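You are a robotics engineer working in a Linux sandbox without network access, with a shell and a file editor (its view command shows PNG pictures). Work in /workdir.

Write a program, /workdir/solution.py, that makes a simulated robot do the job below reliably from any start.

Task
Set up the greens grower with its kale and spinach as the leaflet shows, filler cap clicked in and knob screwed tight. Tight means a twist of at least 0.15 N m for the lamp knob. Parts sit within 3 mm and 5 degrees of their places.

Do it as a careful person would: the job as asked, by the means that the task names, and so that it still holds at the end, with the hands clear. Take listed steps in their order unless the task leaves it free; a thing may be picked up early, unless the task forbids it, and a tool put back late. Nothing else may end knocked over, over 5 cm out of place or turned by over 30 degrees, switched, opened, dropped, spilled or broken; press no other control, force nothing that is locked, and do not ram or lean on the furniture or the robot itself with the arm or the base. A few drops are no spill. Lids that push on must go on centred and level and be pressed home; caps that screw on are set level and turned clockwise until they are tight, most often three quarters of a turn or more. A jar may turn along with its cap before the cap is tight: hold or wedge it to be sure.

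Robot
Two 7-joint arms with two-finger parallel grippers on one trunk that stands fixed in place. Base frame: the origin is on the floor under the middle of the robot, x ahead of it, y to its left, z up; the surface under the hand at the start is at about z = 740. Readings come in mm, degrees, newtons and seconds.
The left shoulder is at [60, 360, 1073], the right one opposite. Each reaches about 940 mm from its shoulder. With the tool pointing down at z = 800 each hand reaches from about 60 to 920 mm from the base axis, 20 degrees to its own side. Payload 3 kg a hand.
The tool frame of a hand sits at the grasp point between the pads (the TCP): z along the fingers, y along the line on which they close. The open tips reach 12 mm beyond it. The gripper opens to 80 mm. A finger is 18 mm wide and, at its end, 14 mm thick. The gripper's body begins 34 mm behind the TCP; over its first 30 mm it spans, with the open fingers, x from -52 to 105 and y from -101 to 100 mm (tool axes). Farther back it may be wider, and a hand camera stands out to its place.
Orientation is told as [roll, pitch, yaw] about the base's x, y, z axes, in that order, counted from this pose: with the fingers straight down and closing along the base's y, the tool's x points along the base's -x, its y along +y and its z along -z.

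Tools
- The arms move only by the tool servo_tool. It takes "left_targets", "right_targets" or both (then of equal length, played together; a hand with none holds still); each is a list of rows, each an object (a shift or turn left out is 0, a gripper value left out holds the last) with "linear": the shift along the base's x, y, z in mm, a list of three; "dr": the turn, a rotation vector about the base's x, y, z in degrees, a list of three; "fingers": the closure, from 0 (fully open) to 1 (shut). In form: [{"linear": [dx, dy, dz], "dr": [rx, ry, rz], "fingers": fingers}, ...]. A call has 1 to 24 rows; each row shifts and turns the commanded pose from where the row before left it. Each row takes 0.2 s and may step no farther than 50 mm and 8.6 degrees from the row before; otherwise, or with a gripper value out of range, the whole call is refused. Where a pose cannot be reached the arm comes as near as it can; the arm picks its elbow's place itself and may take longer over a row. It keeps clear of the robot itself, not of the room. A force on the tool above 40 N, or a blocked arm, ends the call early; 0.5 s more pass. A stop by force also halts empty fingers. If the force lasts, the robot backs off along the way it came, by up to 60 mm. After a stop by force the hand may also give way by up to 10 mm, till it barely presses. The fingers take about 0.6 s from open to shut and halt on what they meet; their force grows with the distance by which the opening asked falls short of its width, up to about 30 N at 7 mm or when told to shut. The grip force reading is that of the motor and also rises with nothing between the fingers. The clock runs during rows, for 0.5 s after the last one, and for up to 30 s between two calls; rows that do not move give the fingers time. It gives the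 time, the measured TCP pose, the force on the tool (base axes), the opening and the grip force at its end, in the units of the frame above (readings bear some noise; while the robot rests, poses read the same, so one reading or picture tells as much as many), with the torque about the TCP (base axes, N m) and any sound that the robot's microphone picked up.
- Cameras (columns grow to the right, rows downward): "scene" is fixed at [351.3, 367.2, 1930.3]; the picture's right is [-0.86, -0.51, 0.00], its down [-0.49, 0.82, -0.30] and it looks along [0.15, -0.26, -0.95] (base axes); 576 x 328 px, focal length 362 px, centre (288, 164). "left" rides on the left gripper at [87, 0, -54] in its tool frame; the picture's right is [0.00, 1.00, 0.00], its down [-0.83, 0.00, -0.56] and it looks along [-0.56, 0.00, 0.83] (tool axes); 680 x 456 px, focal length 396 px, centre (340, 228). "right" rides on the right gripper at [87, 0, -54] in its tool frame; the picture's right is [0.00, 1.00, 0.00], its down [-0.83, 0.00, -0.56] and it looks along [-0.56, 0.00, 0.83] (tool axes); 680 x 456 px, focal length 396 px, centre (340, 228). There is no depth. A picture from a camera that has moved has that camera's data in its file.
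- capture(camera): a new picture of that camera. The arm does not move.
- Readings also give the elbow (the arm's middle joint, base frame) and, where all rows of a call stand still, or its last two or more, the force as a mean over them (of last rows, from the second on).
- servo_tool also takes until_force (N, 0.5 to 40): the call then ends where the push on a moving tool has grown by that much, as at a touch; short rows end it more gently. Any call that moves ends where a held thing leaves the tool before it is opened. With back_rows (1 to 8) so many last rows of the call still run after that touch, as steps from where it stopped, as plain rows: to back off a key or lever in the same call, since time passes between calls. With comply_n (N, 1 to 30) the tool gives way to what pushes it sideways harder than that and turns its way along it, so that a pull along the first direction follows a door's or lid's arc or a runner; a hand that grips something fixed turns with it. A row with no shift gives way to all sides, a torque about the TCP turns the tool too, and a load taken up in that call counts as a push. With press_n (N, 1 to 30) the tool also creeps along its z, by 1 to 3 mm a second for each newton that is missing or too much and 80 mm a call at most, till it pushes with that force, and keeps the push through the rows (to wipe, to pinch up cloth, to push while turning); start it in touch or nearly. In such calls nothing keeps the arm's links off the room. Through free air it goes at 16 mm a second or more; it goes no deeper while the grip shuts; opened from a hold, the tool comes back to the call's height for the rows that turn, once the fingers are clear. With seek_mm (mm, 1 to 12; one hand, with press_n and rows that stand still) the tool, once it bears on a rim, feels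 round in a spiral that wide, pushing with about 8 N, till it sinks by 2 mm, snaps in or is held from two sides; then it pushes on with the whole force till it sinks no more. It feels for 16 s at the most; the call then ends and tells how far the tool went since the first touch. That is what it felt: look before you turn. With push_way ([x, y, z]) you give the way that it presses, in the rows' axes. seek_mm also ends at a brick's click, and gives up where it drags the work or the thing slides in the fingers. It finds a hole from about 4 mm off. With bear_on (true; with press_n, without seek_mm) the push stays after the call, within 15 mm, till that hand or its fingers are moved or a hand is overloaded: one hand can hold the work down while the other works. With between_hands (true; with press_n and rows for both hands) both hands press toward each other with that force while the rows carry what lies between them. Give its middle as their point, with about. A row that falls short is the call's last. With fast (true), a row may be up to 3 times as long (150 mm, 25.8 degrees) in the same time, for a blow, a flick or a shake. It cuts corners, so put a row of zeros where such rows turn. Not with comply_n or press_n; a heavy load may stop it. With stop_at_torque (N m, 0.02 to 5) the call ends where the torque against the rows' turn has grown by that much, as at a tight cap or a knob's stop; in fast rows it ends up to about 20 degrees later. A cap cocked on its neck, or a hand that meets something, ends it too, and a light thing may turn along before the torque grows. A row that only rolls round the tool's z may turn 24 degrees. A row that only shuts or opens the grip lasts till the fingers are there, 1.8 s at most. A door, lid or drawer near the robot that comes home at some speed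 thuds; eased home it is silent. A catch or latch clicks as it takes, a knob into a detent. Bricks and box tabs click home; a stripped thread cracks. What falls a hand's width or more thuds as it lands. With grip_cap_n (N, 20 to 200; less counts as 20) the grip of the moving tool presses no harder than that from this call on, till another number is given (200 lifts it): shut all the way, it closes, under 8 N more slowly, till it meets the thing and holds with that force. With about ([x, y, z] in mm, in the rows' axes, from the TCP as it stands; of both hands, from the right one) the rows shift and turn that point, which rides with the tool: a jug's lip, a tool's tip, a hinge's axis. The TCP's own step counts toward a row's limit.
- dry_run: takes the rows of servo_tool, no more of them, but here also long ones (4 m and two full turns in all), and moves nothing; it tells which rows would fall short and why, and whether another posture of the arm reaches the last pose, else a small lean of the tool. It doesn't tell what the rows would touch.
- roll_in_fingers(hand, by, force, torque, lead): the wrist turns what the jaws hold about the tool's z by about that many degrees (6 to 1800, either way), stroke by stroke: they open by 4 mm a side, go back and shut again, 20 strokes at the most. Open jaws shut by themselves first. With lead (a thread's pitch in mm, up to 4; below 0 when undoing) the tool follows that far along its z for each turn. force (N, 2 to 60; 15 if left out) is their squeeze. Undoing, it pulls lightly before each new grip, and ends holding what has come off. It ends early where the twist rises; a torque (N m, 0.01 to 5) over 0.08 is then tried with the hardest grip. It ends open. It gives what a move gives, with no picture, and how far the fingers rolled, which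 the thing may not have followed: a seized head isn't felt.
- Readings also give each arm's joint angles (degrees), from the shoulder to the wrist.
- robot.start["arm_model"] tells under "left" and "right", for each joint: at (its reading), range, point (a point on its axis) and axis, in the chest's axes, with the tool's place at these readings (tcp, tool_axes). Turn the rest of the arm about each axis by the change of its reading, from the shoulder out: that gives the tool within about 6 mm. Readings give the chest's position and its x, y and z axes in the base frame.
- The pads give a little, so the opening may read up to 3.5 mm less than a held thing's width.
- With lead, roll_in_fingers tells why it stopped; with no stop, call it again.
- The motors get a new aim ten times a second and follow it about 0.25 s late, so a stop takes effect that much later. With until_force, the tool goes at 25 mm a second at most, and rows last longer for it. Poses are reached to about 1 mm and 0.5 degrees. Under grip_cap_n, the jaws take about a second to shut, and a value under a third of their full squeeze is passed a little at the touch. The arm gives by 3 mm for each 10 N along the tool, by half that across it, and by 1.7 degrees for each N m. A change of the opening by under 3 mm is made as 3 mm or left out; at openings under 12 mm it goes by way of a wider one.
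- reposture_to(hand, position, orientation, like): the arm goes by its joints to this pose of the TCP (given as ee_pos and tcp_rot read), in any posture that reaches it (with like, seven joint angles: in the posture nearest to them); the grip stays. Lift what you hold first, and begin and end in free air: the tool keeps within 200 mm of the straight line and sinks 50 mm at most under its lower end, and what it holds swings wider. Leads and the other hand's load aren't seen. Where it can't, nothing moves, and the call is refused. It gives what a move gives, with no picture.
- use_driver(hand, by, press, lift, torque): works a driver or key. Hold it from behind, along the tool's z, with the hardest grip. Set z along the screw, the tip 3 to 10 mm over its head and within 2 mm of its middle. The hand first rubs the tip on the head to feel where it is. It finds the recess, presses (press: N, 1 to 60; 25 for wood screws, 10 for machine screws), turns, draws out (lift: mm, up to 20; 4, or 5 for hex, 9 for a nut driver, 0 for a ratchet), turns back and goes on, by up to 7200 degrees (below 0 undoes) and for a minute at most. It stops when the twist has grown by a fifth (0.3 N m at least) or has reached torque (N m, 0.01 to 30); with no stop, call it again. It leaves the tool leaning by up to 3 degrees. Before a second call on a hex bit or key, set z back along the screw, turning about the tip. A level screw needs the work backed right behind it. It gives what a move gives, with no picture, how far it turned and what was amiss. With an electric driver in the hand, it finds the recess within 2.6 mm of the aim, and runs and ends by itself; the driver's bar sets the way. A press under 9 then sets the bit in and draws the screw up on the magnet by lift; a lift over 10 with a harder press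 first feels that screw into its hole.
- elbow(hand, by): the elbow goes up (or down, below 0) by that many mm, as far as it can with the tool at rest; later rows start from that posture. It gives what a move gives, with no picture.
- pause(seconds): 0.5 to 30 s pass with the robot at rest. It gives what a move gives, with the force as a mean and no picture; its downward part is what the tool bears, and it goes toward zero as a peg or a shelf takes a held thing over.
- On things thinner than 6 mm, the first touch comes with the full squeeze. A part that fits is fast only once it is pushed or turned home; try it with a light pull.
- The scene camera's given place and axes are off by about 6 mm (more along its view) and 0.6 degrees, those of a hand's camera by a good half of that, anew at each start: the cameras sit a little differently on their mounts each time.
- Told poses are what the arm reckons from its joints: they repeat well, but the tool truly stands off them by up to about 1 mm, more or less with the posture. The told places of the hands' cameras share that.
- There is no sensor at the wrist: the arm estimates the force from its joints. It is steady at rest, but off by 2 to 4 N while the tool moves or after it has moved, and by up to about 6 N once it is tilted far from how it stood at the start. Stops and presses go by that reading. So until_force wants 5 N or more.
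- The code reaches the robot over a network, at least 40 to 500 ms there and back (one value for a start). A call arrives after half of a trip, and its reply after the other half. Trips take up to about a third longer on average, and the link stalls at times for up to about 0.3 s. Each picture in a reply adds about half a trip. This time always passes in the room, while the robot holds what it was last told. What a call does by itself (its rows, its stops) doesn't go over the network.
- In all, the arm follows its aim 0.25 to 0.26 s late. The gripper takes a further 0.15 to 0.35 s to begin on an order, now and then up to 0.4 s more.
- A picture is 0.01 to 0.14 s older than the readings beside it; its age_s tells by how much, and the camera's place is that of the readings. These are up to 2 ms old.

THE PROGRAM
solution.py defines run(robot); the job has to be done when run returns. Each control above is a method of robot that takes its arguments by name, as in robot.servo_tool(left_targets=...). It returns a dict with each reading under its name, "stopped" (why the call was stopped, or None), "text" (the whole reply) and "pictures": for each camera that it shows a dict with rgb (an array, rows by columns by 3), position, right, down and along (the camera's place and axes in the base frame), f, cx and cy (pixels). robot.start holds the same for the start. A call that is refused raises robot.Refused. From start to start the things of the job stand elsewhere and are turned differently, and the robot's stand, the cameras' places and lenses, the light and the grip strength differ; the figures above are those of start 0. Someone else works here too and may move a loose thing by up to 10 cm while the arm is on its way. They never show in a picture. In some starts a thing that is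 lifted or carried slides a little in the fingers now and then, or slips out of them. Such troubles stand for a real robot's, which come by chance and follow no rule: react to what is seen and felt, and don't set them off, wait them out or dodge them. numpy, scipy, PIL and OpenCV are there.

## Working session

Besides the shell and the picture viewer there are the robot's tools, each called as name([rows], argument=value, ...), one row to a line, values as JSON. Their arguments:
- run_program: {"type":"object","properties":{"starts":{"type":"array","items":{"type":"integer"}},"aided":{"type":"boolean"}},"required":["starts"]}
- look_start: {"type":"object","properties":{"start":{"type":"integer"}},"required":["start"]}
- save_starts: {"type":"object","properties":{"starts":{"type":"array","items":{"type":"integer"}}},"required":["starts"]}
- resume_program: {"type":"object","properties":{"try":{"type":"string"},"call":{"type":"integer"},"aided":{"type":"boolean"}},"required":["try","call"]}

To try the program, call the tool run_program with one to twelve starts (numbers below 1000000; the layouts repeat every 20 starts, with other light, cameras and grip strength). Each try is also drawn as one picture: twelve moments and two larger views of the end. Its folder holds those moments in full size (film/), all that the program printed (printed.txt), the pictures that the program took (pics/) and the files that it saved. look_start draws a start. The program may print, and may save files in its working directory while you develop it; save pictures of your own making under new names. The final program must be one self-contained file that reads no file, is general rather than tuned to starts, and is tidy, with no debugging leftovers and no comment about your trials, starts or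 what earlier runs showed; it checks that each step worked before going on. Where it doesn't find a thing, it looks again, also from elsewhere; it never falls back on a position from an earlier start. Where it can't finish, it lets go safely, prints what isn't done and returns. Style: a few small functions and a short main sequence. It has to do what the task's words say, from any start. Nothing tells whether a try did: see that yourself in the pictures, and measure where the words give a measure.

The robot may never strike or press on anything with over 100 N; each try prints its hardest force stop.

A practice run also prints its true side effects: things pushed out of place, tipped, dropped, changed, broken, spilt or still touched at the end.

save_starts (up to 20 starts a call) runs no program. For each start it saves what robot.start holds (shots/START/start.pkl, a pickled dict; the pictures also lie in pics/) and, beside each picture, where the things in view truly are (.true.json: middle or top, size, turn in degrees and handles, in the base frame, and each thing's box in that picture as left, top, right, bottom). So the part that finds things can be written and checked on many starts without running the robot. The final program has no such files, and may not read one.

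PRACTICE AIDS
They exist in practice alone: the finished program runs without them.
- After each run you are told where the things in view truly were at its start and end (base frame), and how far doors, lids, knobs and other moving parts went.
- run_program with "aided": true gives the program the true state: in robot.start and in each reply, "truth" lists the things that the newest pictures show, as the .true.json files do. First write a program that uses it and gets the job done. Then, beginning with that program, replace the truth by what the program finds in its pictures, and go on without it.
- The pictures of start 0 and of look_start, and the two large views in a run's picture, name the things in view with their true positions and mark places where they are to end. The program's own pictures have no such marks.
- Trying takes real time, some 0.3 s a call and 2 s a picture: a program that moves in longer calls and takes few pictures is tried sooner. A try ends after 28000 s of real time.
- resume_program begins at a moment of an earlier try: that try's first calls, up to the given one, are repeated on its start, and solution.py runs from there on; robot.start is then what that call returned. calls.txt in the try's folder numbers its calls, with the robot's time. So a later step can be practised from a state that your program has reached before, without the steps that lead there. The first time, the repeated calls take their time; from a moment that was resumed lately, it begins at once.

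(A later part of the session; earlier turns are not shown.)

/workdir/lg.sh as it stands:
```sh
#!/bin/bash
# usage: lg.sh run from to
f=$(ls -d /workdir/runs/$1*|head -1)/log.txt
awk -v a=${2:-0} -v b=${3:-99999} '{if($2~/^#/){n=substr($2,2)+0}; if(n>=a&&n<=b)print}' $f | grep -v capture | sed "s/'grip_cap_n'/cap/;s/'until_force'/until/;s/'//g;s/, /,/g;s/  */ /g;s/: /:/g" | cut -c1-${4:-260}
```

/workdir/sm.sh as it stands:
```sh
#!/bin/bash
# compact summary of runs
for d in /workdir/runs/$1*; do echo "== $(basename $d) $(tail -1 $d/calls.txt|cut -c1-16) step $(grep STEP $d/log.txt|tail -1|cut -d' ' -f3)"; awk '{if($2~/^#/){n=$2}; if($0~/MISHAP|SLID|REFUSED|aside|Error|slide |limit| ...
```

View /workdir/v/a.png

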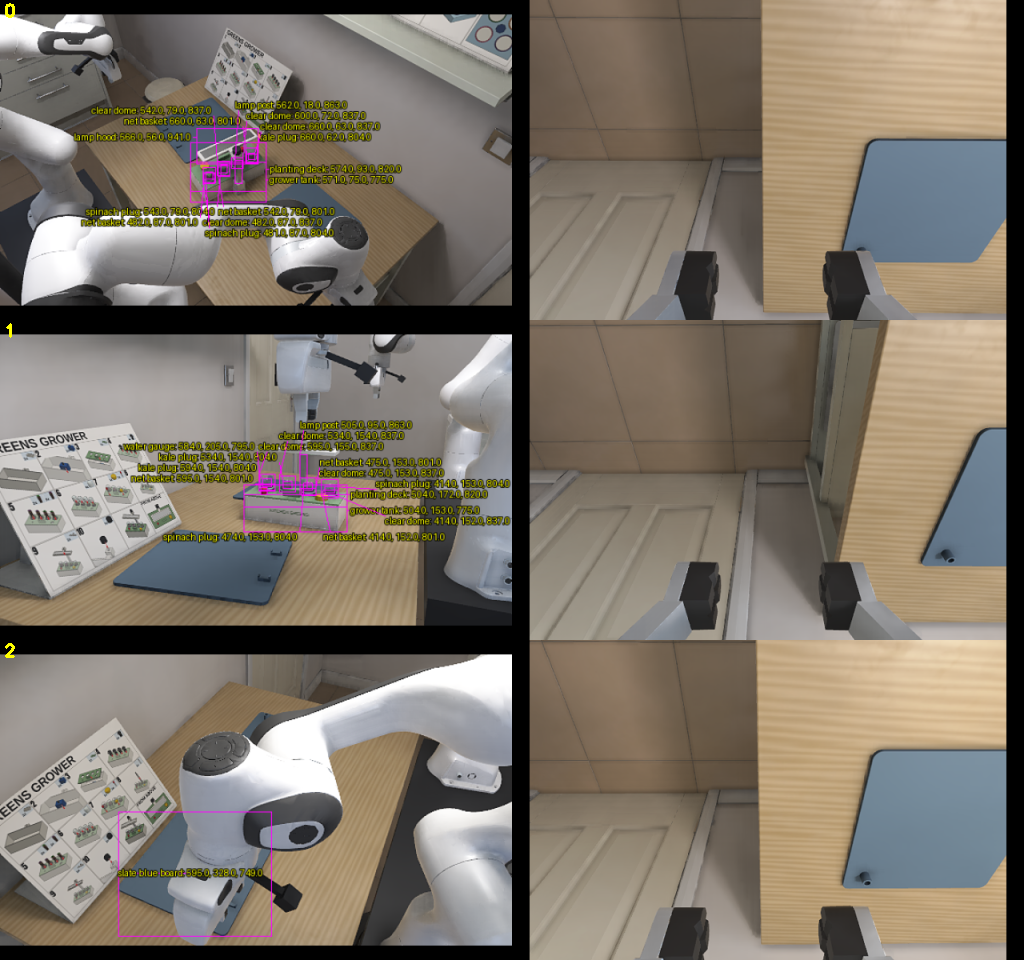

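run_program(starts=[108,71,72,73,74,75,76,77])

```text
start 108: the program ran to its end; ended at 1323 s after 657 calls; force stops 0; side effects: none; picture: runs/022_start108/film.png
truly, at the start (base frame, mm): grower tank middle [717.0, 207.0, 775.0], turned 174.0 degrees; water pump middle [829.0, -2.0, 771.0], turned -173.0 degrees; planting deck middle [768.0, 527.0, 765.0], turned -81.0 degrees; net basket middle [677.0, -171.0, 774.0], turned -121.0 degrees; kale plug middle [661.0, 33.0, 751.0], turned 23.0 degrees; clear dome middle [741.0, -32.0, 767.0], turned -90.0 degrees; net basket middle [571.0, -40.0, 774.0], turned 14.0 degrees; kale plug middle [644.0, -50.0, 773.0], turned -133.0 degrees; clear dome middle [741.0, -104.0, 767.0], turned -90.0 degrees; net basket middle [593.0, -176.0, 774.0], turned -90.0 degrees; spinach plug middle [844.0, -319.0, 751.0], turned -27.0 degrees; clear dome middle [741.0, -176.0, 767.0], turned -90.0 degrees; net basket middle [492.0, -117.0, 766.0], turned -163.0 degrees; spinach plug middle [667.0, -104.0, 773.0], turned -90.0 degrees; clear dome middle [756.0, -283.0, 767.0], turned 58.0 degrees; water gauge middle [813.0, -248.0, 784.0], turned -90.0 degrees
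truly, at the end (base frame, mm): grower tank middle [551.0, 120.0, 775.0], turned -176.0 degrees; planting deck middle [550.0, 139.0, 820.0], turned -177.0 degrees; net basket middle [521.0, 119.0, 801.0], turned -99.0 degrees; kale plug middle [582.0, 122.0, 804.0], turned 97.0 degrees; clear dome middle [580.0, 122.0, 837.0], turned -87.0 degrees; net basket middle [460.0, 114.0, 801.0], turned 30.0 degrees; kale plug middle [640.0, 125.0, 804.0], turned -146.0 degrees; clear dome middle [521.0, 119.0, 837.0], turned -88.0 degrees; net basket middle [581.0, 122.0, 801.0], turned -65.0 degrees; clear dome middle [460.0, 114.0, 837.0], turned -78.0 degrees; spinach plug middle [521.0, 120.0, 804.0], turned -65.0 degrees; clear dome middle [641.0, 126.0, 837.0], turned 100.0 degrees; lamp post middle [554.0, 62.0, 863.0], turned 94.0 degrees; lamp hood middle [551.0, 101.0, 941.0], turned -178.0 degrees; filler cap middle [468.0, 167.0, 818.0], turned -24.0 degrees; lamp knob middle [553.0, 64.0, 964.0], turned -133.0 degrees

start 71: the program ran to its end; ended at 985 s after 514 calls; force stops 0; side effects: none; picture: runs/022_start71/film.png
truly, at the start (base frame, mm): grower tank middle [619.0, 171.0, 775.0], turned 156.0 degrees; water pump middle [813.0, -32.0, 771.0], turned -90.0 degrees; planting deck middle [768.0, 462.0, 765.0], turned -97.0 degrees; net basket middle [593.0, -32.0, 774.0], turned -90.0 degrees; kale plug middle [667.0, -176.0, 773.0], turned -90.0 degrees; clear dome middle [744.0, -8.0, 767.0], turned 6.0 degrees; net basket middle [593.0, -104.0, 774.0], turned -90.0 degrees; kale plug middle [676.0, -47.0, 773.0], turned 106.0 degrees; clear dome middle [776.0, -107.0, 767.0], turned -49.0 degrees; net basket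 middle [593.0, -176.0, 774.0], turned -90.0 degrees; spinach plug middle [667.0, -248.0, 773.0], turned -90.0 degrees; clear dome middle [741.0, -176.0, 767.0], turned -90.0 degrees; net basket middle [420.0, -38.0, 766.0], turned 172.0 degrees; spinach plug middle [660.0, -133.0, 773.0], turned 153.0 degrees; clear dome middle [720.0, -296.0, 765.0], turned 8.0 degrees; water gauge middle [813.0, -248.0, 784.0], turned -90.0 degrees
truly, at the end (base frame, mm): grower tank middle [561.0, 130.0, 775.0], turned 146.0 degrees; planting deck middle [571.0, 145.0, 820.0], turned 146.0 degrees; net basket middle [586.0, 114.0, 801.0], turned -114.0 degrees; kale plug middle [586.0, 113.0, 804.0], turned -103.0 degrees; clear dome middle [537.0, 147.0, 837.0], turned 12.0 degrees; net basket middle [536.0, 146.0, 801.0], turned -93.0 degrees; kale plug middle [636.0, 80.0, 804.0], turned 125.0 degrees; clear dome middle [636.0, 81.0, 837.0], turned -65.0 degrees; spinach plug middle [536.0, 147.0, 804.0], turned -52.0 degrees; clear dome middle [586.0, 114.0, 837.0], turned -94.0 degrees; net basket middle [486.0, 181.0, 801.0], turned -177.0 degrees; spinach plug middle [485.0, 180.0, 804.0], turned 177.0 degrees; clear dome middle [486.0, 181.0, 837.0], turned -39.0 degrees; water gauge middle [656.0, 129.0, 795.0], turned -53.0 degrees; lamp post middle [529.0, 81.0, 863.0], turned 56.0 degrees; lamp hood middle [550.0, 114.0, 941.0], turned 146.0 degrees

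start 72: the program ran to its end; ended at 1100 s after 596 calls; force stops 0; side effects: none; picture: runs/022_start72/film.png
truly, at the start (base frame, mm): grower tank middle [605.0, 160.0, 775.0], turned -90.0 degrees; water pump middle [713.0, -32.0, 771.0], turned -90.0 degrees; planting deck middle [678.0, 455.0, 765.0], turned -93.0 degrees; net basket middle [493.0, -32.0, 774.0], turned -90.0 degrees; kale plug middle [542.0, -56.0, 773.0], turned -173.0 degrees; clear dome middle [616.0, -11.0, 767.0], turned 85.0 degrees; net basket middle [493.0, -104.0, 774.0], turned -90.0 degrees; kale plug middle [725.0, 37.0, 765.0], turned -48.0 degrees; clear dome middle [659.0, -88.0, 767.0], turned 171.0 degrees; net basket middle [493.0, -176.0, 774.0], turned -90.0 degrees; spinach plug middle [788.0, -128.0, 751.0], turned 86.0 degrees; clear dome middle [641.0, -176.0, 767.0], turned -90.0 degrees; net basket middle [469.0, -260.0, 774.0], turned 32.0 degrees; spinach plug middle [553.0, -151.0, 773.0], turned 150.0 degrees; clear dome middle [626.0, -242.0, 767.0], turned -154.0 degrees; water gauge middle [713.0, -248.0, 784.0], turned -90.0 degrees
truly, at the end (base frame, mm): grower tank middle [535.0, 153.0, 775.0], turned -89.0 degrees; planting deck middle [518.0, 153.0, 820.0], turned -89.0 degrees; net basket middle [536.0, 183.0, 801.0], turned -70.0 degrees; kale plug middle [535.0, 183.0, 804.0], turned -151.0 degrees; clear dome middle [536.0, 62.0, 837.0], turned 55.0 degrees; net basket middle [535.0, 243.0, 801.0], turned -68.0 degrees; kale plug middle [534.0, 243.0, 804.0], turned -25.0 degrees; clear dome middle [534.0, 243.0, 837.0], turned -167.0 degrees; net basket middle [536.0, 123.0, 801.0], turned -59.0 degrees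; spinach plug middle [537.0, 63.0, 804.0], turned 153.0 degrees; clear dome middle [536.0, 122.0, 837.0], turned 11.0 degrees; net basket middle [537.0, 62.0, 801.0], turned 73.0 degrees; spinach plug middle [536.0, 122.0, 804.0], turned -179.0 degrees; clear dome middle [535.0, 183.0, 837.0], turned -135.0 degrees; water gauge middle [485.0, 232.0, 795.0], turned -90.0 degrees; lamp post middle [593.0, 153.0, 863.0], turned -179.0 degrees

start 73: the program ran to its end; ended at 906 s after 449 calls; force stops 0; side effects: none; picture: runs/022_start73/film.png
truly, at the start (base frame, mm): grower tank middle [639.0, -3.0, 775.0], turned 164.0 degrees; water pump middle [722.0, -192.0, 771.0], turned 38.0 degrees; planting deck middle [668.0, 297.0, 765.0], turned -85.0 degrees; net basket middle [493.0, -182.0, 774.0], turned -90.0 degrees; kale plug middle [593.0, -293.0, 773.0], turned 87.0 degrees; clear dome middle [641.0, -182.0, 767.0], turned -90.0 degrees; net basket middle [493.0, -254.0, 774.0], turned -90.0 degrees; kale plug middle [568.0, -238.0, 773.0], turned 179.0 degrees; clear dome middle [641.0, -254.0, 767.0], turned -90.0 degrees; net basket middle [493.0, -326.0, 774.0], turned -90.0 degrees; spinach plug middle [757.0, -464.0, 751.0], turned 18.0 degrees; clear dome middle [641.0, -326.0, 767.0], turned -90.0 degrees; net basket middle [352.0, -197.0, 766.0], turned 57.0 degrees; spinach plug middle [544.0, -283.0, 773.0], turned 132.0 degrees; clear dome middle [648.0, -442.0, 766.0], turned -39.0 degrees; water gauge middle [713.0, -398.0, 784.0], turned -90.0 degrees
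truly, at the end (base frame, mm): grower tank middle [639.0, -3.0, 775.0], turned 164.0 degrees; planting deck middle [644.0, 15.0, 820.0], turned 164.0 degrees; clear dome middle [611.0, 6.0, 837.0], turned -46.0 degrees; net basket middle [668.0, -11.0, 801.0], turned -77.0 degrees; kale plug middle [668.0, -12.0, 804.0], turned -170.0 degrees; net basket middle [611.0, 6.0, 801.0], turned -66.0 degrees; spinach plug middle [553.0, 22.0, 804.0], turned 72.0 degrees; clear dome middle [668.0, -11.0, 837.0], turned -66.0 degrees; net basket middle [553.0, 22.0, 801.0], turned 51.0 degrees; spinach plug middle [612.0, 6.0, 804.0], turned 139.0 degrees; clear dome middle [553.0, 22.0, 837.0], turned 63.0 degrees; lamp post middle [622.0, -59.0, 863.0], turned -16.0 degrees; lamp hood middle [633.0, -21.0, 941.0], turned 163.0 degrees; filler cap middle [577.0, 69.0, 818.0], turned -19.0 degrees; lamp knob middle [623.0, -57.0, 964.0], turned -117.0 degrees

start 74: the program ran to its end; ended at 819 s after 447 calls; force stops 0; side effects: none; picture: runs/022_start74/film.png
truly, at the start (base frame, mm): grower tank middle [607.0, 4.0, 775.0], turned -177.0 degrees; water pump middle [724.0, -182.0, 771.0], turned 125.0 degrees; planting deck middle [673.0, 299.0, 765.0], turned -88.0 degrees; net basket middle [493.0, -182.0, 774.0], turned -90.0 degrees; kale plug middle [585.0, -270.0, 773.0], turned 179.0 degrees; clear dome middle [641.0, -182.0, 767.0], turned -90.0 degrees; net basket middle [493.0, -254.0, 774.0], turned -90.0 degrees; kale plug middle [552.0, -171.0, 773.0], turned -94.0 degrees; clear dome middle [642.0, -266.0, 767.0], turned 9.0 degrees; net basket middle [577.0, -340.0, 774.0], turned 156.0 degrees; spinach plug middle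 [567.0, -398.0, 773.0], turned -90.0 degrees; clear dome middle [641.0, -326.0, 767.0], turned -90.0 degrees; net basket middle [340.0, -245.0, 766.0], turned 0.0 degrees; spinach plug middle [553.0, -227.0, 773.0], turned -169.0 degrees; clear dome middle [514.0, -416.0, 767.0], turned -14.0 degrees; water gauge middle [713.0, -398.0, 784.0], turned -90.0 degrees
truly, at the end (base frame, mm): grower tank middle [607.0, 4.0, 775.0], turned -177.0 degrees; planting deck middle [607.0, 22.0, 820.0], turned -177.0 degrees; net basket middle [637.0, 7.0, 801.0], turned -66.0 degrees; clear dome middle [696.0, 9.0, 837.0], turned -84.0 degrees; net basket middle [577.0, 2.0, 801.0], turned -57.0 degrees; kale plug middle [636.0, 7.0, 804.0], turned -111.0 degrees; clear dome middle [638.0, 7.0, 837.0], turned -58.0 degrees; spinach plug middle [517.0, -1.0, 804.0], turned -46.0 degrees; clear dome middle [577.0, 3.0, 837.0], turned -47.0 degrees; net basket middle [518.0, -1.0, 801.0], turned 22.0 degrees; spinach plug middle [576.0, 2.0, 804.0], turned -137.0 degrees; clear dome middle [518.0, -1.0, 837.0], turned 18.0 degrees; lamp post middle [610.0, -54.0, 863.0], turned 3.0 degrees; lamp hood middle [608.0, -15.0, 941.0], turned -178.0 degrees; filler cap middle [525.0, 51.0, 818.0], turned -16.0 degrees; slate blue board middle [588.0, 296.0, 749.0], turned -88.0 degrees

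start 75: the program ran to its end; ended at 949 s after 493 calls; force stops 0; side effects: none; picture: runs/022_start75/film.png
truly, at the start (base frame, mm): grower tank middle [683.0, 110.0, 775.0], turned 91.0 degrees; water pump middle [752.0, -75.0, 771.0], turned 24.0 degrees; planting deck middle [721.0, 472.0, 765.0], turned -82.0 degrees; net basket middle [543.0, -82.0, 774.0], turned -90.0 degrees; kale plug middle [617.0, -226.0, 773.0], turned -90.0 degrees; clear dome middle [691.0, -82.0, 767.0], turned -90.0 degrees; net basket middle [543.0, -154.0, 774.0], turned -90.0 degrees; kale plug middle [617.0, -82.0, 773.0], turned -90.0 degrees; clear dome middle [691.0, -154.0, 767.0], turned -90.0 degrees; net basket middle [543.0, -226.0, 774.0], turned -90.0 degrees; spinach plug middle [563.0, -300.0, 773.0], turned 99.0 degrees; clear dome middle [691.0, -226.0, 767.0], turned -90.0 degrees; net basket middle [415.0, -235.0, 766.0], turned -46.0 degrees; spinach plug middle [604.0, -146.0, 773.0], turned -157.0 degrees; clear dome middle [691.0, -298.0, 767.0], turned -90.0 degrees; water gauge middle [763.0, -298.0, 784.0], turned -90.0 degrees
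truly, at the end (base frame, mm): grower tank middle [552.0, 110.0, 775.0], turned 101.0 degrees; planting deck middle [569.0, 113.0, 820.0], turned 101.0 degrees; kale plug middle [568.0, 21.0, 804.0], turned -60.0 degrees; clear dome middle [559.0, 80.0, 837.0], turned 0.0 degrees; net basket middle [558.0, 80.0, 801.0], turned -49.0 degrees; kale plug middle [558.0, 80.0, 804.0], turned -111.0 degrees; clear dome middle [569.0, 21.0, 837.0], turned -67.0 degrees; net basket middle [546.0, 139.0, 801.0], turned -47.0 degrees; spinach plug middle [535.0, 199.0, 804.0], turned 129.0 degrees; clear dome middle [535.0, 197.0, 837.0], turned -20.0 degrees; net basket middle [535.0, 198.0, 801.0], turned -6.0 degrees; spinach plug middle [546.0, 139.0, 804.0], turned -135.0 degrees; clear dome middle [547.0, 139.0, 837.0], turned -70.0 degrees; lamp post middle [495.0, 100.0, 863.0], turned -79.0 degrees; lamp hood middle [533.0, 107.0, 941.0], turned 100.0 degrees; filler cap middle [587.0, 198.0, 818.0], turned -90.0 degrees

start 76: the program ran to its end; ended at 1078 s after 561 calls; force stops 0; side effects: none; picture: runs/022_start76/film.png
truly, at the start (base frame, mm): grower tank middle [605.0, 210.0, 775.0], turned -90.0 degrees; water pump middle [707.0, 31.0, 771.0], turned -60.0 degrees; planting deck middle [678.0, 539.0, 765.0], turned -85.0 degrees; net basket middle [480.0, 22.0, 774.0], turned 37.0 degrees; kale plug middle [574.0, -170.0, 773.0], turned 146.0 degrees; clear dome middle [641.0, 18.0, 767.0], turned -90.0 degrees; net basket middle [482.0, -55.0, 774.0], turned -44.0 degrees; kale plug middle [581.0, 42.0, 773.0], turned -60.0 degrees; clear dome middle [641.0, -54.0, 767.0], turned -90.0 degrees; net basket middle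 [509.0, -167.0, 774.0], turned 115.0 degrees; spinach plug middle [782.0, -141.0, 751.0], turned -113.0 degrees; clear dome middle [641.0, -126.0, 767.0], turned -90.0 degrees; net basket middle [374.0, -91.0, 766.0], turned 77.0 degrees; spinach plug middle [563.0, -21.0, 773.0], turned 10.0 degrees; clear dome middle [641.0, -198.0, 767.0], turned -90.0 degrees; water gauge middle [713.0, -198.0, 784.0], turned -90.0 degrees
truly, at the end (base frame, mm): grower tank middle [465.0, 201.0, 775.0], turned -70.0 degrees; planting deck middle [449.0, 195.0, 820.0], turned -70.0 degrees; net basket middle [476.0, 172.0, 801.0], turned 35.0 degrees; clear dome middle [434.0, 285.0, 837.0], turned -61.0 degrees; kale plug middle [455.0, 229.0, 804.0], turned -52.0 degrees; clear dome middle [455.0, 229.0, 837.0], turned -61.0 degrees; net basket middle [456.0, 229.0, 801.0], turned 166.0 degrees; spinach plug middle [497.0, 116.0, 804.0], turned 0.0 degrees; clear dome middle [497.0, 116.0, 837.0], turned -30.0 degrees; spinach plug middle [475.0, 171.0, 804.0], turned 29.0 degrees; clear dome middle [476.0, 171.0, 837.0], turned -60.0 degrees; lamp post middle [520.0, 221.0, 863.0], turned -160.0 degrees; lamp hood middle [483.0, 208.0, 941.0], turned -72.0 degrees; filler cap middle [445.0, 108.0, 818.0], turned -88.0 degrees; lamp knob middle [518.0, 220.0, 964.0], turned -172.0 degrees; slate blue board middle [594.0, 532.0, 749.0], turned -85.0 degrees

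start 77: the program ran to its end; ended at 1545 s after 638 calls; force stops 0; side effects: none; picture: runs/022_start77/film.png
truly, at the start (base frame, mm): grower tank middle [667.0, 109.0, 775.0], turned 172.0 degrees; water pump middle [763.0, -82.0, 771.0], turned -90.0 degrees; planting deck middle [717.0, 423.0, 765.0], turned -94.0 degrees; net basket middle [543.0, -82.0, 774.0], turned -90.0 degrees; kale plug middle [639.0, -197.0, 773.0], turned 121.0 degrees; clear dome middle [674.0, -64.0, 767.0], turned -8.0 degrees; net basket middle [527.0, -162.0, 774.0], turned 16.0 degrees; kale plug middle [774.0, -24.0, 765.0], turned 100.0 degrees; clear dome middle [691.0, -154.0, 767.0], turned -90.0 degrees; net basket middle [543.0, -226.0, 774.0], turned -90.0 degrees; spinach plug middle [799.0, -369.0, 751.0], turned -8.0 degrees; clear dome middle [691.0, -226.0, 767.0], turned -90.0 degrees; net basket middle [481.0, -356.0, 758.0], turned 105.0 degrees; spinach plug middle [599.0, -140.0, 773.0], turned 83.0 degrees; clear dome middle [588.0, -311.0, 767.0], turned -173.0 degrees; water gauge middle [763.0, -298.0, 784.0], turned -90.0 degrees
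truly, at the end (base frame, mm): grower tank middle [596.0, 52.0, 775.0], turned 177.0 degrees; planting deck middle [597.0, 70.0, 820.0], turned 177.0 degrees; net basket middle [626.0, 50.0, 801.0], turned -78.0 degrees; kale plug middle [686.0, 48.0, 804.0], turned 149.0 degrees; clear dome middle [506.0, 57.0, 837.0], turned -82.0 degrees; kale plug middle [627.0, 50.0, 804.0], turned 111.0 degrees; clear dome middle [626.0, 50.0, 837.0], turned -150.0 degrees; net basket middle [566.0, 53.0, 801.0], turned -64.0 degrees; spinach plug middle [506.0, 57.0, 804.0], turned 18.0 degrees; clear dome middle [566.0, 54.0, 837.0], turned -64.0 degrees; net basket middle [506.0, 56.0, 801.0], turned -26.0 degrees; spinach plug middle [565.0, 53.0, 804.0], turned 99.0 degrees; clear dome middle [685.0, 48.0, 837.0], turned -146.0 degrees; lamp post middle [593.0, -6.0, 863.0], turned -3.0 degrees; lamp hood middle [597.0, 33.0, 941.0], turned 176.0 degrees; filler cap middle [518.0, 107.0, 818.0], turned -33.0 degrees
```

```bash
cd /workdir; ./sm.sh 022 150 16
```

```text
== 022_start108 650 1322.8 s rep step 18
#17 slide [173. 108. -0.] [ 0. 0. 10.] [40. 58. 58.]
#56 aside right pump 0 to 0 True [468. -14.]
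#79 inspect ('pum', 468, -14, 766, 0, 0.0) [('pum', 467, -15, 763, 0, 0.6)]
#79 aside right pump 0 to 0 True [468. -14.]
#102 inspect ('pum', 468, -14, 763, 0, 0.0) [('pum', 468, -14, 763, 0, 0.68)]
#102 aside right pump 0 to 0 True [468. -14.]
#125 inspect ('pum', 468, -14, 763, 0, 0.0) [('pum', 468, -14, 763, 0, 0.69)]
#125 aside right pump 0 to 0 True [468. -14.]
#148 inspect ('pum', 468, -14, 763, 0, 0.0) [('pum', 468, -13, 763, 0, 0.76)]
#224 SLID? basket 3 0 0.74
#281 SLID? plug 12 -8 0.6
#286 aside right plug 86 to 86 True [444. -40.]
#309 inspect ('plu', 444, -40, 751, 86, 0.0, -0.13) [('plu', 442, -41, 751, 86, 0.96, -0.07)]
#411 SLID? dome 3 0 0.81
#449 SLID? dome 3 0 0.77
#513 #513 REFUSED reposture_to it found no way there; nothing moved [321.0, 62.0, 1005.0] [0.0, -23.0, 0.0] [62.0, -7.0, 1.0, 141.0, -32.0, 40.0, 86.0
== 022_start71 511 984.5 s repo step 18
#17 slide [35. 61. -0.] [ -0. -0. -10.] [40. 58. 58.]
#71 #71 REFUSED reposture_to it found no way there; nothing moved [358.0, 106.0, 957.0] [0.0, -23.0, 15.0] [41.0, -20.0, 2.0, 161.0, -38.0, 32.0, 90.0
#75 depth after seek pump [-0.38 -1.39 -0.34]
#165 MISHAP the basket is not where it was
#183 inspect ('bas', 420, -43, 767, 23, 0.71) [('bas', 421, -40, 767, 10, 0.74)]
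#194 SLID? basket 3 0 0.5
#194 SLID? basket 0 -8 0.8
#372 aside right filler cap 0 to 0 False [444. -14.]
#396 inspect ('fil', 444, -14, 750, 0, 0.0) [('fil', 444, -14, 750, 0, 0.64)]
#400 MISHAP the filler cap is not where it was
#418 inspect ('fil', 480, -98, 758, 0, 0.25) [('fil', 482, -100, 750, 0, 0.68)]
#459 #459 REFUSED reposture_to it found no way there; nothing moved [376.0, 166.0, 1058.0] [0.0, -8.0, -30.0] [61.0, 12.0, -0.0, 105.0, -9.0, 63.0, 95
#460 #460 REFUSED reposture_to it found no way there; nothing moved [292.0, 79.0, 1004.0] [0.0, -23.0, 0.0] [66.0, -7.0, 1.0, 140.0, -32.0, 42.0, 90.0
== 022_start72 581 1100.2 s rep step 18
#17 slide [ 10. -70. 0.] [0. 0. 0.] [ 0. -58. 58.]
#237 #237 REFUSED reposture_to it found no way there; nothing moved [535.0, 54.0, 986.0] [-1.0, 86.0, -91.0] [24.0, 21.0, 2.0, 124.0, 109.0, 72.0, 33.
#239 #239 REFUSED reposture_to it found no way there; nothing moved [535.0, 54.0, 986.0] [-1.0, 86.0, -91.0] [24.0, 21.0, 2.0, 124.0, 109.0, 72.0, 33.
#241 #241 REFUSED reposture_to it found no way there; nothing moved [535.0, 54.0, 986.0] [-1.0, 86.0, -91.0] [24.0, 21.0, 2.0, 124.0, 109.0, 72.0, 33.
#243 #243 REFUSED reposture_to it found no way there; nothing moved [535.0, 54.0, 986.0] [-1.0, 86.0, -91.0] [24.0, 21.0, 2.0, 124.0, 109.0, 72.0, 33.
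#243 MISHAP the robot refused: it found no way there; nothing moved
#244 #244 REFUSED reposture_to it found no way there; nothing moved [804.0, -130.0, 934.0] [0.0, 1.0, 178.0] [17.0, 52.0, -0.0, 59.0, -0.0, 68.0, -161
#272 #272 REFUSED reposture_to it found no way there; nothing moved [531.0, 49.0, 984.0] [1.0, 85.0, -109.0] [31.0, 15.0, 1.0, 132.0, 134.0, 60.0, 23.
#274 #274 REFUSED reposture_to it found no way there; nothing moved [531.0, 49.0, 984.0] [1.0, 85.0, -109.0] [31.0, 15.0, 1.0, 132.0, 134.0, 60.0, 23.
#276 #276 REFUSED reposture_to it found no way there; nothing moved [531.0, 49.0, 984.0] [1.0, 85.0, -109.0] [31.0, 15.0, 1.0, 132.0, 134.0, 60.0, 23.
#278 #278 REFUSED reposture_to it found no way there; nothing moved [531.0, 49.0, 984.0] [1.0, 85.0, -109.0] [31.0, 15.0, 1.0, 132.0, 134.0, 60.0, 23.
#278 MISHAP the robot refused: it found no way there; nothing moved
#305 #305 REFUSED reposture_to it found no way there; nothing moved [539.0, 52.0, 984.0] [4.0, 85.0, -66.0] [19.0, 29.0, 3.0, 111.0, 88.0, 84.0, 40.0]
#307 #307 REFUSED reposture_to it found no way there; nothing moved [539.0, 52.0, 984.0] [4.0, 85.0, -66.0] [19.0, 29.0, 3.0, 111.0, 88.0, 84.0, 40.0]
#309 #309 REFUSED reposture_to it found no way there; nothing moved [539.0, 52.0, 984.0] [4.0, 85.0, -66.0] [19.0, 29.0, 3.0, 111.0, 88.0, 84.0, 40.0]
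#311 #311 REFUSED reposture_to it found no way there; nothing moved [539.0, 52.0, 984.0] [4.0, 85.0, -66.0] [19.0, 29.0, 3.0, 111.0, 88.0, 84.0, 40.0]
== 022_start73 449 905.7 s repo step 18
#205 SLID? plug 3 0 0.57
#205 SLID? plug 7 0 0.57
#401 aside right knob 0 to 0 False [344. 122.]
#426 inspect ('kno', 344, 122, 750, 0, 0.0) [('kno', 344, 121, 750, 0, 0.79)]
== 022_start74 447 819.0 s repo step 18
#62 MISHAP the deck is not where it was
#80 inspect ('dec', 672, 331, 757, 0, 0.06) [('dec', 673, 330, 765, 0, 0.62)]
#193 SLID? plug 0 -8 0.62
#231 SLID? plug 3 0 0.68
== 022_start75 491 948.5 s repo step 18
#17 slide [ 4. 130. -0.] [-0. 0. 10.] [ 0. -58. 58.]
#50 aside right pump 0 to 0 True [402. -4.]
#73 inspect ('pum', 402, -4, 763, 0, 0.0) [('pum', 403, -3, 763, 0, 0.83)]
#206 SLID? plug 3 0 0.7
#377 SLID? filler cap 0 -8 0.47
#383 #383 REFUSED reposture_to it found no way there; nothing moved [362.0, 139.0, 1017.0] [0.0, -23.0, 15.0] [39.0, -33.0, 3.0, 163.0, -28.0, 40.0, 7
#384 #384 REFUSED reposture_to it found no way there; nothing moved [423.0, 33.0, 1017.0] [0.0, -23.0, 45.0] [48.0, -5.0, 0.0, 134.0, -28.0, 56.0, 110
#391 depth after seek filler cap [-1.6 0.47 3.52]
#452 MISHAP the knob is not where it was
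#470 inspect ('kno', 776, -169, 757, 1, 1.0) [('kno', 775, -169, 758, 0, 0.92)]
== 022_start76 552 1078.2 s rep step 18
#17 slide [ 16. -139. -0.] [-0. -0. 20.] [ 0. -58. 58.]
#56 inspect ('bas', 378, -97, 773, 25, 0.78) [('bas', 375, -90, 766, 0, 0.94)]
#60 MISHAP the pump is not where it was
#78 inspect ('pum', 707, 32, 771, 0, 0.76) [('pum', 707, 32, 771, 0, 0.74)]
#265 #265 REFUSED reposture_to it found no way there; nothing moved [499.0, 109.0, 986.0] [-3.0, 86.0, -74.0] [27.0, 27.0, 3.0, 114.0, 95.0, 79.0, 39.
#267 #267 REFUSED reposture_to it found no way there; nothing moved [499.0, 109.0, 986.0] [-3.0, 86.0, -74.0] [27.0, 27.0, 3.0, 114.0, 95.0, 79.0, 39.
#269 #269 REFUSED reposture_to it found no way there; nothing moved [499.0, 109.0, 986.0] [-3.0, 86.0, -74.0] [27.0, 27.0, 3.0, 114.0, 95.0, 79.0, 39.
#271 #271 REFUSED reposture_to it found no way there; nothing moved [499.0, 109.0, 986.0] [-3.0, 86.0, -74.0] [27.0, 27.0, 3.0, 114.0, 95.0, 79.0, 39.
#271 MISHAP the robot refused: it found no way there; nothing moved
#298 #298 REFUSED reposture_to it found no way there; nothing moved [497.0, 104.0, 984.0] [-0.0, 85.0, -91.0] [32.0, 20.0, 2.0, 125.0, 116.0, 67.0, 31
#300 #300 REFUSED reposture_to it found no way there; nothing moved [497.0, 104.0, 984.0] [-0.0, 85.0, -91.0] [32.0, 20.0, 2.0, 125.0, 116.0, 67.0, 31
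#302 #302 REFUSED reposture_to it found no way there; nothing moved [497.0, 104.0, 984.0] [-0.0, 85.0, -91.0] [32.0, 20.0, 2.0, 125.0, 116.0, 67.0, 31
#304 #304 REFUSED reposture_to it found no way there; nothing moved [497.0, 104.0, 984.0] [-0.0, 85.0, -91.0] [32.0, 20.0, 2.0, 125.0, 116.0, 67.0, 31
#304 MISHAP the robot refused: it found no way there; nothing moved
#321 aside right plug 85 to 90 False [350. -2.]
#343 inspect ('plu', 350, -2, 753, 90, 0.0, 0.46) [('plu', 351, -2, 751, 85, 0.95, 0.34)]
== 022_start77 638 1544.3 s rep step 18
#17 slide [61. 69. -0.] [0. 0. 0.] [40. 58. 58.]
#21 MISHAP the tank is not where it was
#33 slide [148. 38. -0.] [0. 0. 0.] [128. 0. 58.]
#66 aside right pump 0 to 0 True [376. 102.]
#89 inspect ('pum', 376, 102, 763, 0, 0.0) [('pum', 375, 102, 763, 0, 0.78)]
#98 MISHAP the pump slipped out
#116 inspect ('pum', 376, 101, 763, 0, 0.84) [('pum', 376, 101, 763, 0, 0.76)]
#142 depth after seek pump [-1.34 4.37 1.75]
#268 SLID? plug 7 0 0.65
#458 MISHAP there is no way to take the post
#474 inspect ('pos', 505, 459, 754, 90, 0.95) [('pos', 505, 440, 763, 90, 0.79)]
#478 MISHAP there is no way to take the post
#494 inspect ('pos', 505, 459, 755, 90, 0.95) [('pos', 505, 440, 762, 90, 0.82)]
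#507 MISHAP a pose is out of reach
#528 MISHAP there is no way to take the post
#544 inspect ('pos', 504, 458, 755, 90, 0.92) [('pos', 504, 439, 763, 90, 0.83)]
```

```bash
cd /workdir; ./lg.sh 022_start72 235 246 170; grep -E "MISHAP|aside|inspect|plan " runs/022_start72/log.txt | sed -n 8,26p | cut -c1-150; echo;  grep -E "MISHAP|aside|inspect|plan post|stock|parts|struck" runs/022_start77/log.txt | tail -32 | cut -c1-170
```

```text
375 #235 servo r {n:3,d:[0.0,0.0,30.0]} [804.2,-129.6,788.8] [0.1,0.8,178.0] F [0.3,-1.3,-0.2] g 24.0 19.8 
377 #236 servo r {n:4,d:[0.0,0.0,144.9]} [804.6,-129.5,934.0] [0.1,0.4,178.0] F [1.5,-0.8,-1.2] g 24.0 19.0 
377 #237 REFUSED reposture_to it found no way there; nothing moved [535.0,54.0,986.0] [-1.0,86.0,-91.0] [24.0,21.0,2.0,124.0,109.0,72.0,33.0]
379 #238 servo r {n:5,d:[-89.7,61.2,17.4]} [715.3,-68.7,951.9] [-18.7,25.9,-161.5] F [0.2,-1.1,-1.7] g 24.0 19.7 
379 #239 REFUSED reposture_to it found no way there; nothing moved [535.0,54.0,986.0] [-1.0,86.0,-91.0] [24.0,21.0,2.0,124.0,109.0,72.0,33.0]
380 #240 servo r {n:5,d:[-89.9,61.3,17.2]} [624.6,-7.1,969.4] [-31.1,56.0,-145.0] F [2.8,-2.0,-0.3] g 24.0 19.8 
380 #241 REFUSED reposture_to it found no way there; nothing moved [535.0,54.0,986.0] [-1.0,86.0,-91.0] [24.0,21.0,2.0,124.0,109.0,72.0,33.0]
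382 #242 servo r {n:5,d:[-89.2,61.1,17.0]} [561.1,36.5,981.7] [-30.5,77.2,-128.5] F [3.0,-3.5,0.3] g 24.0 18.9 right hand out of reach,approached as far as the arm can:ro
382 #243 REFUSED reposture_to it found no way there; nothing moved [535.0,54.0,986.0] [-1.0,86.0,-91.0] [24.0,21.0,2.0,124.0,109.0,72.0,33.0]
382 MISHAP the robot refused:it found no way there; nothing moved
382 #244 REFUSED reposture_to it found no way there; nothing moved [804.0,-130.0,934.0] [0.0,1.0,178.0] [17.0,52.0,-0.0,59.0,-0.0,68.0,-161.0]
384 #245 servo r {n:5,d:[81.1,-55.4,-15.8]} [642.1,-19.8,965.8] [-27.9,49.4,-147.8] F [1.7,-2.1,0.2] g 24.0 19.6 
388 #246 repos r {} [804.1,-129.4,933.8] [0.3,0.7,177.9] F [0.4,-0.6,-2.7] g 24.0 19.7 
315 plan kale plug [15]
337 plan spinach plug [9999, 15]
360 plan spinach plug [160]
382 MISHAP the robot refused: it found no way there; nothing moved
415 plan spinach plug [240]
436 MISHAP the robot refused: it found no way there; nothing moved
467 plan spinach plug [362]
491 MISHAP the robot refused: it found no way there; nothing moved
523 plan spinach plug [9999]
523 aside right plug 85 to 90 False [352. 118.]
567 inspect ('plu', 352, 118, 753, 90, 0.0, 0.53) [('plu', 351, 117, 751, 85, 0.99, 0.34)]
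567 plan spinach plug [92]
582 MISHAP the plug slipped out
617 inspect ('plu', 336, 116, 751, 89, 0.99, 0.24) [('plu', 336, 116, 751, 88, 0.99, 0.33)]
617 plan spinach plug [140]
665 plan dome [7, 2, 6, 1]
690 plan dome [7, 2, 6]
715 plan dome [13, 7]
740 plan dome [10]

46 parts [('pos', 504, 440, 763, 90, 0.78)]
46 parts [('lam', 587, 433, 760, 0, 0.93)]
76 MISHAP the tank is not where it was
170 parts [('fil', 762, -155, 758, 0, 0.97), ('kno', 748, -217, 758, 0, 0.89), ('plu', 799, -378, 751, 86, 0.85, 0.25), ('dom', 690, -227, 766, 0, 0.84), ('dom', 690, -15
170 parts [('gau', 762, -299, 784, 0, 0.61), ('plu', 639, -198, 781, 0, 0.57, -0.52), ('plu', 598, -141, 781, 0, 0.48, 0.68)]
170 aside right pump 0 to 0 True [376. 102.]
234 inspect ('pum', 376, 102, 763, 0, 0.0) [('pum', 375, 102, 763, 0, 0.78)]
250 MISHAP the pump slipped out
272 stock [('pum', 376, 101, 763, 0, 0.81)]
287 inspect ('pum', 376, 101, 763, 0, 0.84) [('pum', 376, 101, 763, 0, 0.76)]
886 plan post [9999]
886 MISHAP there is no way to take the post
907 stock [('pos', 505, 459, 754, 90, 0.63)]
952 inspect ('pos', 505, 459, 754, 90, 0.95) [('pos', 505, 440, 763, 90, 0.79)]
961 plan post [9999]
961 MISHAP there is no way to take the post
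982 stock [('pos', 505, 459, 755, 90, 0.63)]
1027 inspect ('pos', 505, 459, 755, 90, 0.95) [('pos', 505, 440, 762, 90, 0.82)]
1036 plan post [556]
1055 MISHAP a pose is out of reach
1098 plan post [9999]
1098 MISHAP there is no way to take the post
1119 stock [('pos', 504, 458, 755, 90, 0.61)]
1164 inspect ('pos', 504, 458, 755, 90, 0.92) [('pos', 504, 439, 763, 90, 0.83)]
1174 plan post [9999]
1174 MISHAP there is no way to take the post
1195 stock [('pos', 504, 458, 756, 90, 0.65)]
1240 inspect ('pos', 504, 458, 756, 90, 0.96) [('pos', 504, 439, 763, 90, 0.82)]
1249 plan post [557]
```

```bash
cd /workdir; ./lg.sh 022_start108 56 102 150 | grep -v "open\|n:1,d:.0,0,0"; ./lg.sh 022_start108 148 165 150; ./lg.sh 022_start76 56 61 150
```

```text
137 parts [(dom,756,-284,766,0,0.92),(bas,677,-172,774,0,0.89),(plu,843,-328,753,86,0.89,0.2),(kno,800,-201,758,0,0.87),(pum,829,-3,771,0,0.84),(fil,8
137 parts [(plu,661,40,751,86,0.76,-0.07),(gau,813,-249,784,0,0.6),(plu,667,-105,781,0,0.32,0.7)]
137 right mount [-0.32 -0.36 -3.25 -0.33 0.21 0.33] [549.8 137.3 740. ] 0.7393939393939394
137 STEP 0 pump after call 56
137 plan pump [9999]
137 aside right pump 0 to 0 True [468. -14.]
170 #57 repos r {} [828.9,-3.0,917.6] [0.1,25.0,-164.9] F [-0.4,-1.4,1.9] g 80.0 0.1 
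173 #59 servo r {n:2,d:[0.0,0.0,-78.0]} [829.2,-2.6,839.4] [0.1,25.0,-165.0] F [-1.0,0.4,-0.1] g 46.1 0.2 
173 fit pump [60] d [-0.35 0.37 -0.01] [-0. 0. 0.] sup 0.76
174 #61 servo r {n:1,d:[-0.4,0.4,-30.0]} [828.6,-2.4,810.8] [0.0,25.1,-165.0] F [-0.7,0.0,1.3] g 46.1 0.0 
176 #62 servo r {until:8,n:6,d:[0.0,0.0,-30.0]} [828.5,-2.2,779.1] [0.1,25.0,-165.0] F [-0.9,-0.4,2.6] g 46.1 0.1 
177 #63 servo r {cap:200,n:2,d:[0,0,0],f:1.0} [828.5,-2.2,779.4] [0.1,25.0,-164.9] F [-1.1,0.2,2.6] g 33.9 21.0 
179 #64 servo r {n:3,d:[0.0,0.0,30.0]} [828.9,-2.4,808.4] [0.1,24.9,-165.0] F [1.5,-2.0,0.8] g 33.9 21.4 
180 #65 servo r {n:3,d:[0.0,0.0,112.0]} [828.4,-2.4,919.6] [0.1,24.8,-165.0] F [-1.1,0.4,-0.1] g 33.9 21.2 
184 #66 repos r {} [467.8,-14.2,921.2] [-0.2,25.2,78.0] F [-1.1,-1.2,1.8] g 33.9 21.4 
184 fit pump [67] d [-0.03 -0.96 0.01] [ 0.3 0. -0. ] sup 0.42
184 fit pump [67] d [-0.22 -0.69 -1.77] [ 0.2 0.1 -0.1] sup 0.48
184 fit pump [67] d [ 0.1 -1.09 -2.06] [-0. 0.1 -0.3] sup 0.28
184 fit pump [67] d [-0.56 -0.99 1.81] [ 0.1 -0.1 0. ] sup 0.15
184 fit pump [67] d [-1.09 -0.71 -0.05] [ 0.1 -0.1 0.1] sup 0.22
184 fit pump [67] d [ 2.72 -1.46 -0.86] [ 0.3 6.7 -0.5] sup 0.34
184 fit pump [67] d [-0.18 -1.37 -0.54] [ 0.6 -6.8 -0.7] sup 0.36
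184 fit pump [67] d [-0.16 -0.43 0.17] [ 0. -5.5 -0.1] sup 0.46
184 fit pump [67] d [-1.56 -1.83 -1.5 ] [ 0.2 -11.5 -0.6] sup 0.39
184 fit pump [67] d [ 1.63 -0.39 1.26] [ 0.1 -0. -0.5] sup 0.38
184 fit pump [67] d [-1.92 -0.58 -2.35] [ 0.4 -4. -0.4] sup 0.45
184 fit pump [67] d [-0.46 -0.4 -1.67] [-0. -2.4 -0.1] sup 0.42
184 fit pump [67] d [-3.42 -0.83 -1.84] [ 0.5 -12.1 -0.3] sup 0.39
184 fit pump [67] d [ 0.27 -0.4 -0.51] [-0. 2.1 -0.4] sup 0.33
184 fit pump [67] d [-1.85 -0.6 -0.49] [ 0.2 -11.8 -0.1] sup 0.30
184 fit pump [67] d [ 2.25 -0.18 0.88] [-0. 5.7 -0.4] sup 0.17
184 fit pump [67] d [-0.51 -1.45 -1.32] [-0.1 -1.1 -0.3] sup 0.18
186 #68 servo r {n:4,d:[-0.9,0.2,-122.0]} [467.5,-13.8,799.2] [0.2,25.0,78.1] F [-1.4,-2.4,4.7] g 33.9 20.8 
188 #69 servo r {until:5,n:7,d:[0.0,0.0,-26.0]} [467.3,-14.1,773.2] [0.2,25.0,78.0] F [-3.2,0.0,2.0] g 33.9 20.8 
191 #71 servo r {n:3,d:[0.0,0.0,40.0]} [467.2,-14.3,813.2] [0.2,24.9,78.0] F [0.2,-1.1,1.6] g 44.2 0.0 
192 #72 servo r {n:3,d:[0.0,0.0,104.0]} [466.6,-14.5,917.9] [0.2,24.9,78.0] F [0.4,0.7,1.1] g 44.2 0.1 
194 #73 repos r {} [433.6,-48.3,961.2] [-0.3,7.8,44.9] F [-1.2,-2.1,1.1] g 44.2 0.1 
198 #76 repos r {} [425.8,10.3,961.3] [0.0,8.0,-30.2] F [0.1,-1.8,2.6] g 80.0 0.1 
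202 #78 repos r {} [492.0,-56.4,960.6] [0.0,8.1,119.8] F [-0.3,-1.2,1.7] g 80.0 0.1 
202 inspect (pum,468,-14,766,0,0.0) [(pum,467,-15,763,0,0.6)]
202 plan pump [9999]
202 aside right pump 0 to 0 True [468. -14.]
207 #80 repos r {} [467.0,-14.8,919.8] [0.0,0.2,74.9] F [-2.0,-0.8,2.4] g 80.0 0.1 
210 #82 servo r {n:3,d:[0.0,0.0,-88.9]} [467.1,-15.1,831.2] [0.0,0.2,75.0] F [0.1,-2.0,1.8] g 44.2 0.1 
210 fit pump [83] d [-0.05 0.06 -0. ] [ 0. -0. 0.] sup 0.90
211 #84 servo r {n:1,d:[-0.1,0.1,-30.0]} [467.0,-14.7,801.5] [-0.1,0.1,75.0] F [-1.7,-2.5,1.4] g 44.2 0.0 
213 #85 servo r {until:8,n:6,d:[0.0,0.0,-30.0]} [466.7,-15.5,771.4] [-0.1,0.1,75.0] F [-0.7,-0.9,3.2] g 44.2 0.1 
215 #86 servo r {cap:200,n:2,d:[0,0,0],f:1.0} [466.7,-15.5,771.2] [0.0,0.1,75.0] F [-0.8,-0.8,3.3] g 34.6 20.6 
216 #87 servo r {n:3,d:[0.0,0.0,30.0]} [466.7,-15.5,800.7] [0.0,0.1,75.0] F [0.5,-0.3,0.4] g 34.6 21.0 
217 #88 servo r {n:4,d:[0.0,0.0,120.0]} [466.5,-15.4,922.0] [0.0,0.1,75.0] F [-1.6,0.6,0.9] g 34.6 21.2 
219 #89 repos r {} [467.4,-14.6,920.8] [0.0,0.2,57.4] F [0.2,-0.9,2.1] g 34.6 21.0 
219 fit pump [90] d [-0.02 -0.23 -0. ] [-0. -0.1 0.1] sup 1.00
220 #91 servo r {n:4,d:[-0.2,0.1,-125.0]} [467.2,-14.1,795.8] [0.0,0.1,57.5] F [-0.6,-2.5,1.1] g 34.6 21.4 
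223 #92 servo r {until:5,n:7,d:[0.0,0.0,-26.0]} [467.6,-14.1,771.0] [0.0,0.1,57.5] F [-1.2,-0.2,4.0] g 34.2 20.5 
225 #94 servo r {n:3,d:[0.0,0.0,40.0]} [467.2,-14.1,809.9] [0.0,0.1,57.5] F [-1.4,-1.0,0.3] g 44.2 0.1 
227 #95 servo r {n:3,d:[0.0,0.0,109.9]} [467.0,-14.5,920.1] [0.0,0.0,57.5] F [0.0,-0.4,2.0] g 44.2 0.0 
228 #96 repos r {} [433.5,-48.6,958.2] [-0.1,7.7,45.0] F [0.1,-1.4,2.5] g 44.2 0.1 
232 #99 repos r {} [425.9,10.0,958.0] [0.0,8.3,-29.8] F [-2.0,-2.5,0.7] g 80.0 0.0 
237 #101 repos r {} [491.7,-55.7,958.3] [0.0,8.2,120.0] F [-0.2,-1.3,3.0] g 80.0 0.0 
237 inspect (pum,468,-14,763,0,0.0) [(pum,468,-14,763,0,0.68)]
237 plan pump [9999]
237 aside right pump 0 to 0 True [468. -14.]
306 inspect (pum,468,-14,763,0,0.0) [(pum,468,-13,763,0,0.76)]
306 plan pump [217]
312 #149 repos r {} [467.9,-12.3,919.9] [0.0,0.1,-37.4] F [1.3,-2.5,1.6] g 80.0 0.1 
314 #150 servo r {n:1,d:[0,0,0],f:0.34} [467.9,-12.3,920.3] [0.0,0.1,-37.5] F [0.9,-2.0,1.4] g 52.8 0.0 
315 #151 servo r {n:3,d:[0.0,0.0,-84.8]} [468.0,-12.3,834.9] [0.0,0.1,-37.5] F [-2.1,-3.1,2.9] g 52.8 0.0 
315 fit pump [152] d [-0.08 -0.21 0.16] [-0. -0. -0.] sup 0.91
316 #153 servo r {n:1,d:[-0.1,-0.2,-29.8]} [467.7,-12.1,805.7] [0.0,0.1,-37.5] F [0.0,0.4,2.0] g 52.8 0.0 
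318 #154 servo r {until:8,n:6,d:[0.0,0.0,-30.0]} [467.3,-12.8,775.5] [0.0,0.1,-37.4] F [-1.4,1.1,3.0] g 52.8 0.1 
319 #155 servo r {cap:200,n:2,d:[0,0,0],f:1.0} [467.2,-12.9,775.6] [0.0,0.1,-37.4] F [-1.2,0.7,2.8] g 43.5 21.0 
321 #156 servo r {n:3,d:[0.0,0.0,30.0]} [467.7,-12.7,805.4] [0.0,0.1,-37.4] F [-2.2,-1.6,0.6] g 43.5 21.2 
322 #157 servo r {n:3,d:[0.0,0.0,120.0]} [468.1,-13.1,925.0] [-0.1,0.1,-37.4] F [0.5,-2.0,0.0] g 43.5 21.3 
326 #158 repos r {} [548.0,162.1,925.2] [0.1,0.1,93.5] F [-0.2,-3.2,1.5] g 43.5 21.0 
326 fit pump [159] d [ 1.15 -0.29 0.07] [ 0. -0.1 -0. ] sup 0.86
326 fit tank [159] d [-0.19 -0.37 -0.17] [0. 0. 0.] sup 0.99
327 #160 servo r {n:3,d:[-0.6,0.8,-113.1]} [548.1,163.2,812.5] [0.1,0.0,93.5] F [1.1,-0.6,0.2] g 43.5 20.9 
327 fit pump [161] d [-0.31 0.07 0.05] [-0.1 0.1 -0. ] sup 0.71
327 fit pump [161] d [-0.51 0.07 -2.67] [-0.1 0.2 -0. ] sup 0.71
327 fit pump [161] d [-0.36 0.09 -2.87] [-0. 0. 0.] sup 0.35
327 fit pump [161] d [-0.09 0.12 1.39] [ 0. -0. -0.] sup 0.29
327 fit pump [161] d [-0.35 0.12 -2.36] [0. 0. 0.] sup 0.28
327 fit pump [161] d [1.15 0.11 0.5 ] [-0. 8.4 -0.1] sup 0.73
327 fit pump [161] d [-2.6 0.07 0.02] [-0. -2.2 -0.1] sup 0.74
327 fit pump [161] d [ 2.06 0.11 -3.37] [-0. -2.7 0.2] sup 0.39
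327 fit pump [161] d [-4.53 0.03 0.02] [ 0. -9.3 -0.1] sup 0.73
327 fit pump [161] d [ 1.86 0.07 -4.46] [ 0. -1.5 -0.1] sup 0.56
327 fit pump [161] d [-2.08 0.07 -1.36] [-0.1 -4.3 0.1] sup 0.34
327 fit pump [161] d [ 7.61 0.03 -4.56] [ 0. -3.2 0. ] sup 0.45
327 fit pump [161] d [-3.51 0.06 -0.34] [-0.1 -5.9 0.1] sup 0.24
327 fit pump [161] d [1.35 0.13 0.13] [ 0. 6.5 -0.1] sup 0.30
327 fit pump [161] d [-1.54 0.07 1.67] [ 0. -4.1 0. ] sup 0.29
327 fit pump [161] d [ 0.3 -0.35 -1.18] [ 0. -3.4 -0.1] sup 0.36
327 fit pump [161] d [-0.97 -0.19 3.25] [ 0.1 -3.7 -0.1] sup 0.28
327 fit tank [161] d [-0.01 0.08 -0.06] [-0. -0. -0.] sup 1.00
329 #162 servo r {n:2,d:[0.1,-0.3,-17.8]} [547.4,162.5,794.0] [-0.2,0.0,93.5] F [0.1,-1.4,0.0] g 43.5 20.9 
332 #163 servo r {until:6,n:13,d:[0.0,0.0,-24.0]} [547.8,162.6,782.4] [-0.2,0.0,93.5] F [-0.8,-2.2,2.2] g 43.5 20.5 STOP row 9 (right hand):force 
332 depth pump [0.06 0.24 0.08]
333 #164 servo r {n:1,d:[0,0,0],f:0.33} [547.8,162.6,782.3] [-0.2,0.0,93.5] F [-1.0,-2.2,2.4] g 53.8 0.1 
334 #165 servo r {n:4,d:[0.0,0.0,50.0]} [547.7,162.7,831.8] [-0.2,0.0,93.5] F [1.3,0.1,0.7] g 53.8 0.0 
164 inspect (bas,378,-97,773,25,0.78) [(bas,375,-90,766,0,0.94)]
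164 STEP 0 pump after call 56
164 plan pump [65]
170 #57 repos r {} [707.3,32.5,919.7] [0.1,0.1,99.5] F [-0.4,-0.2,0.2] g 80.0 0.0 
171 #58 servo r {n:1,d:[0,0,0],f:0.34} [707.2,32.4,919.8] [0.1,0.1,99.5] F [-0.5,-0.2,0.1] g 53.0 0.1 
172 #59 servo r {n:2,d:[0.0,0.0,-77.0]} [707.3,32.2,843.0] [0.1,0.1,99.5] F [0.1,0.1,0.2] g 53.0 0.1 
172 fit pump [60] d [ 0.56 -0.55 0.03] [ 0. -0. 0.4] sup 0.23
172 MISHAP the pump is not where it was
172 RECOVER 60 after call 60
174 #61 servo r {n:2,d:[0.0,0.0,77.0]} [707.7,32.6,920.5] [0.1,0.0,99.4] F [0.0,-0.2,-1.9] g 53.0 0.1 
```

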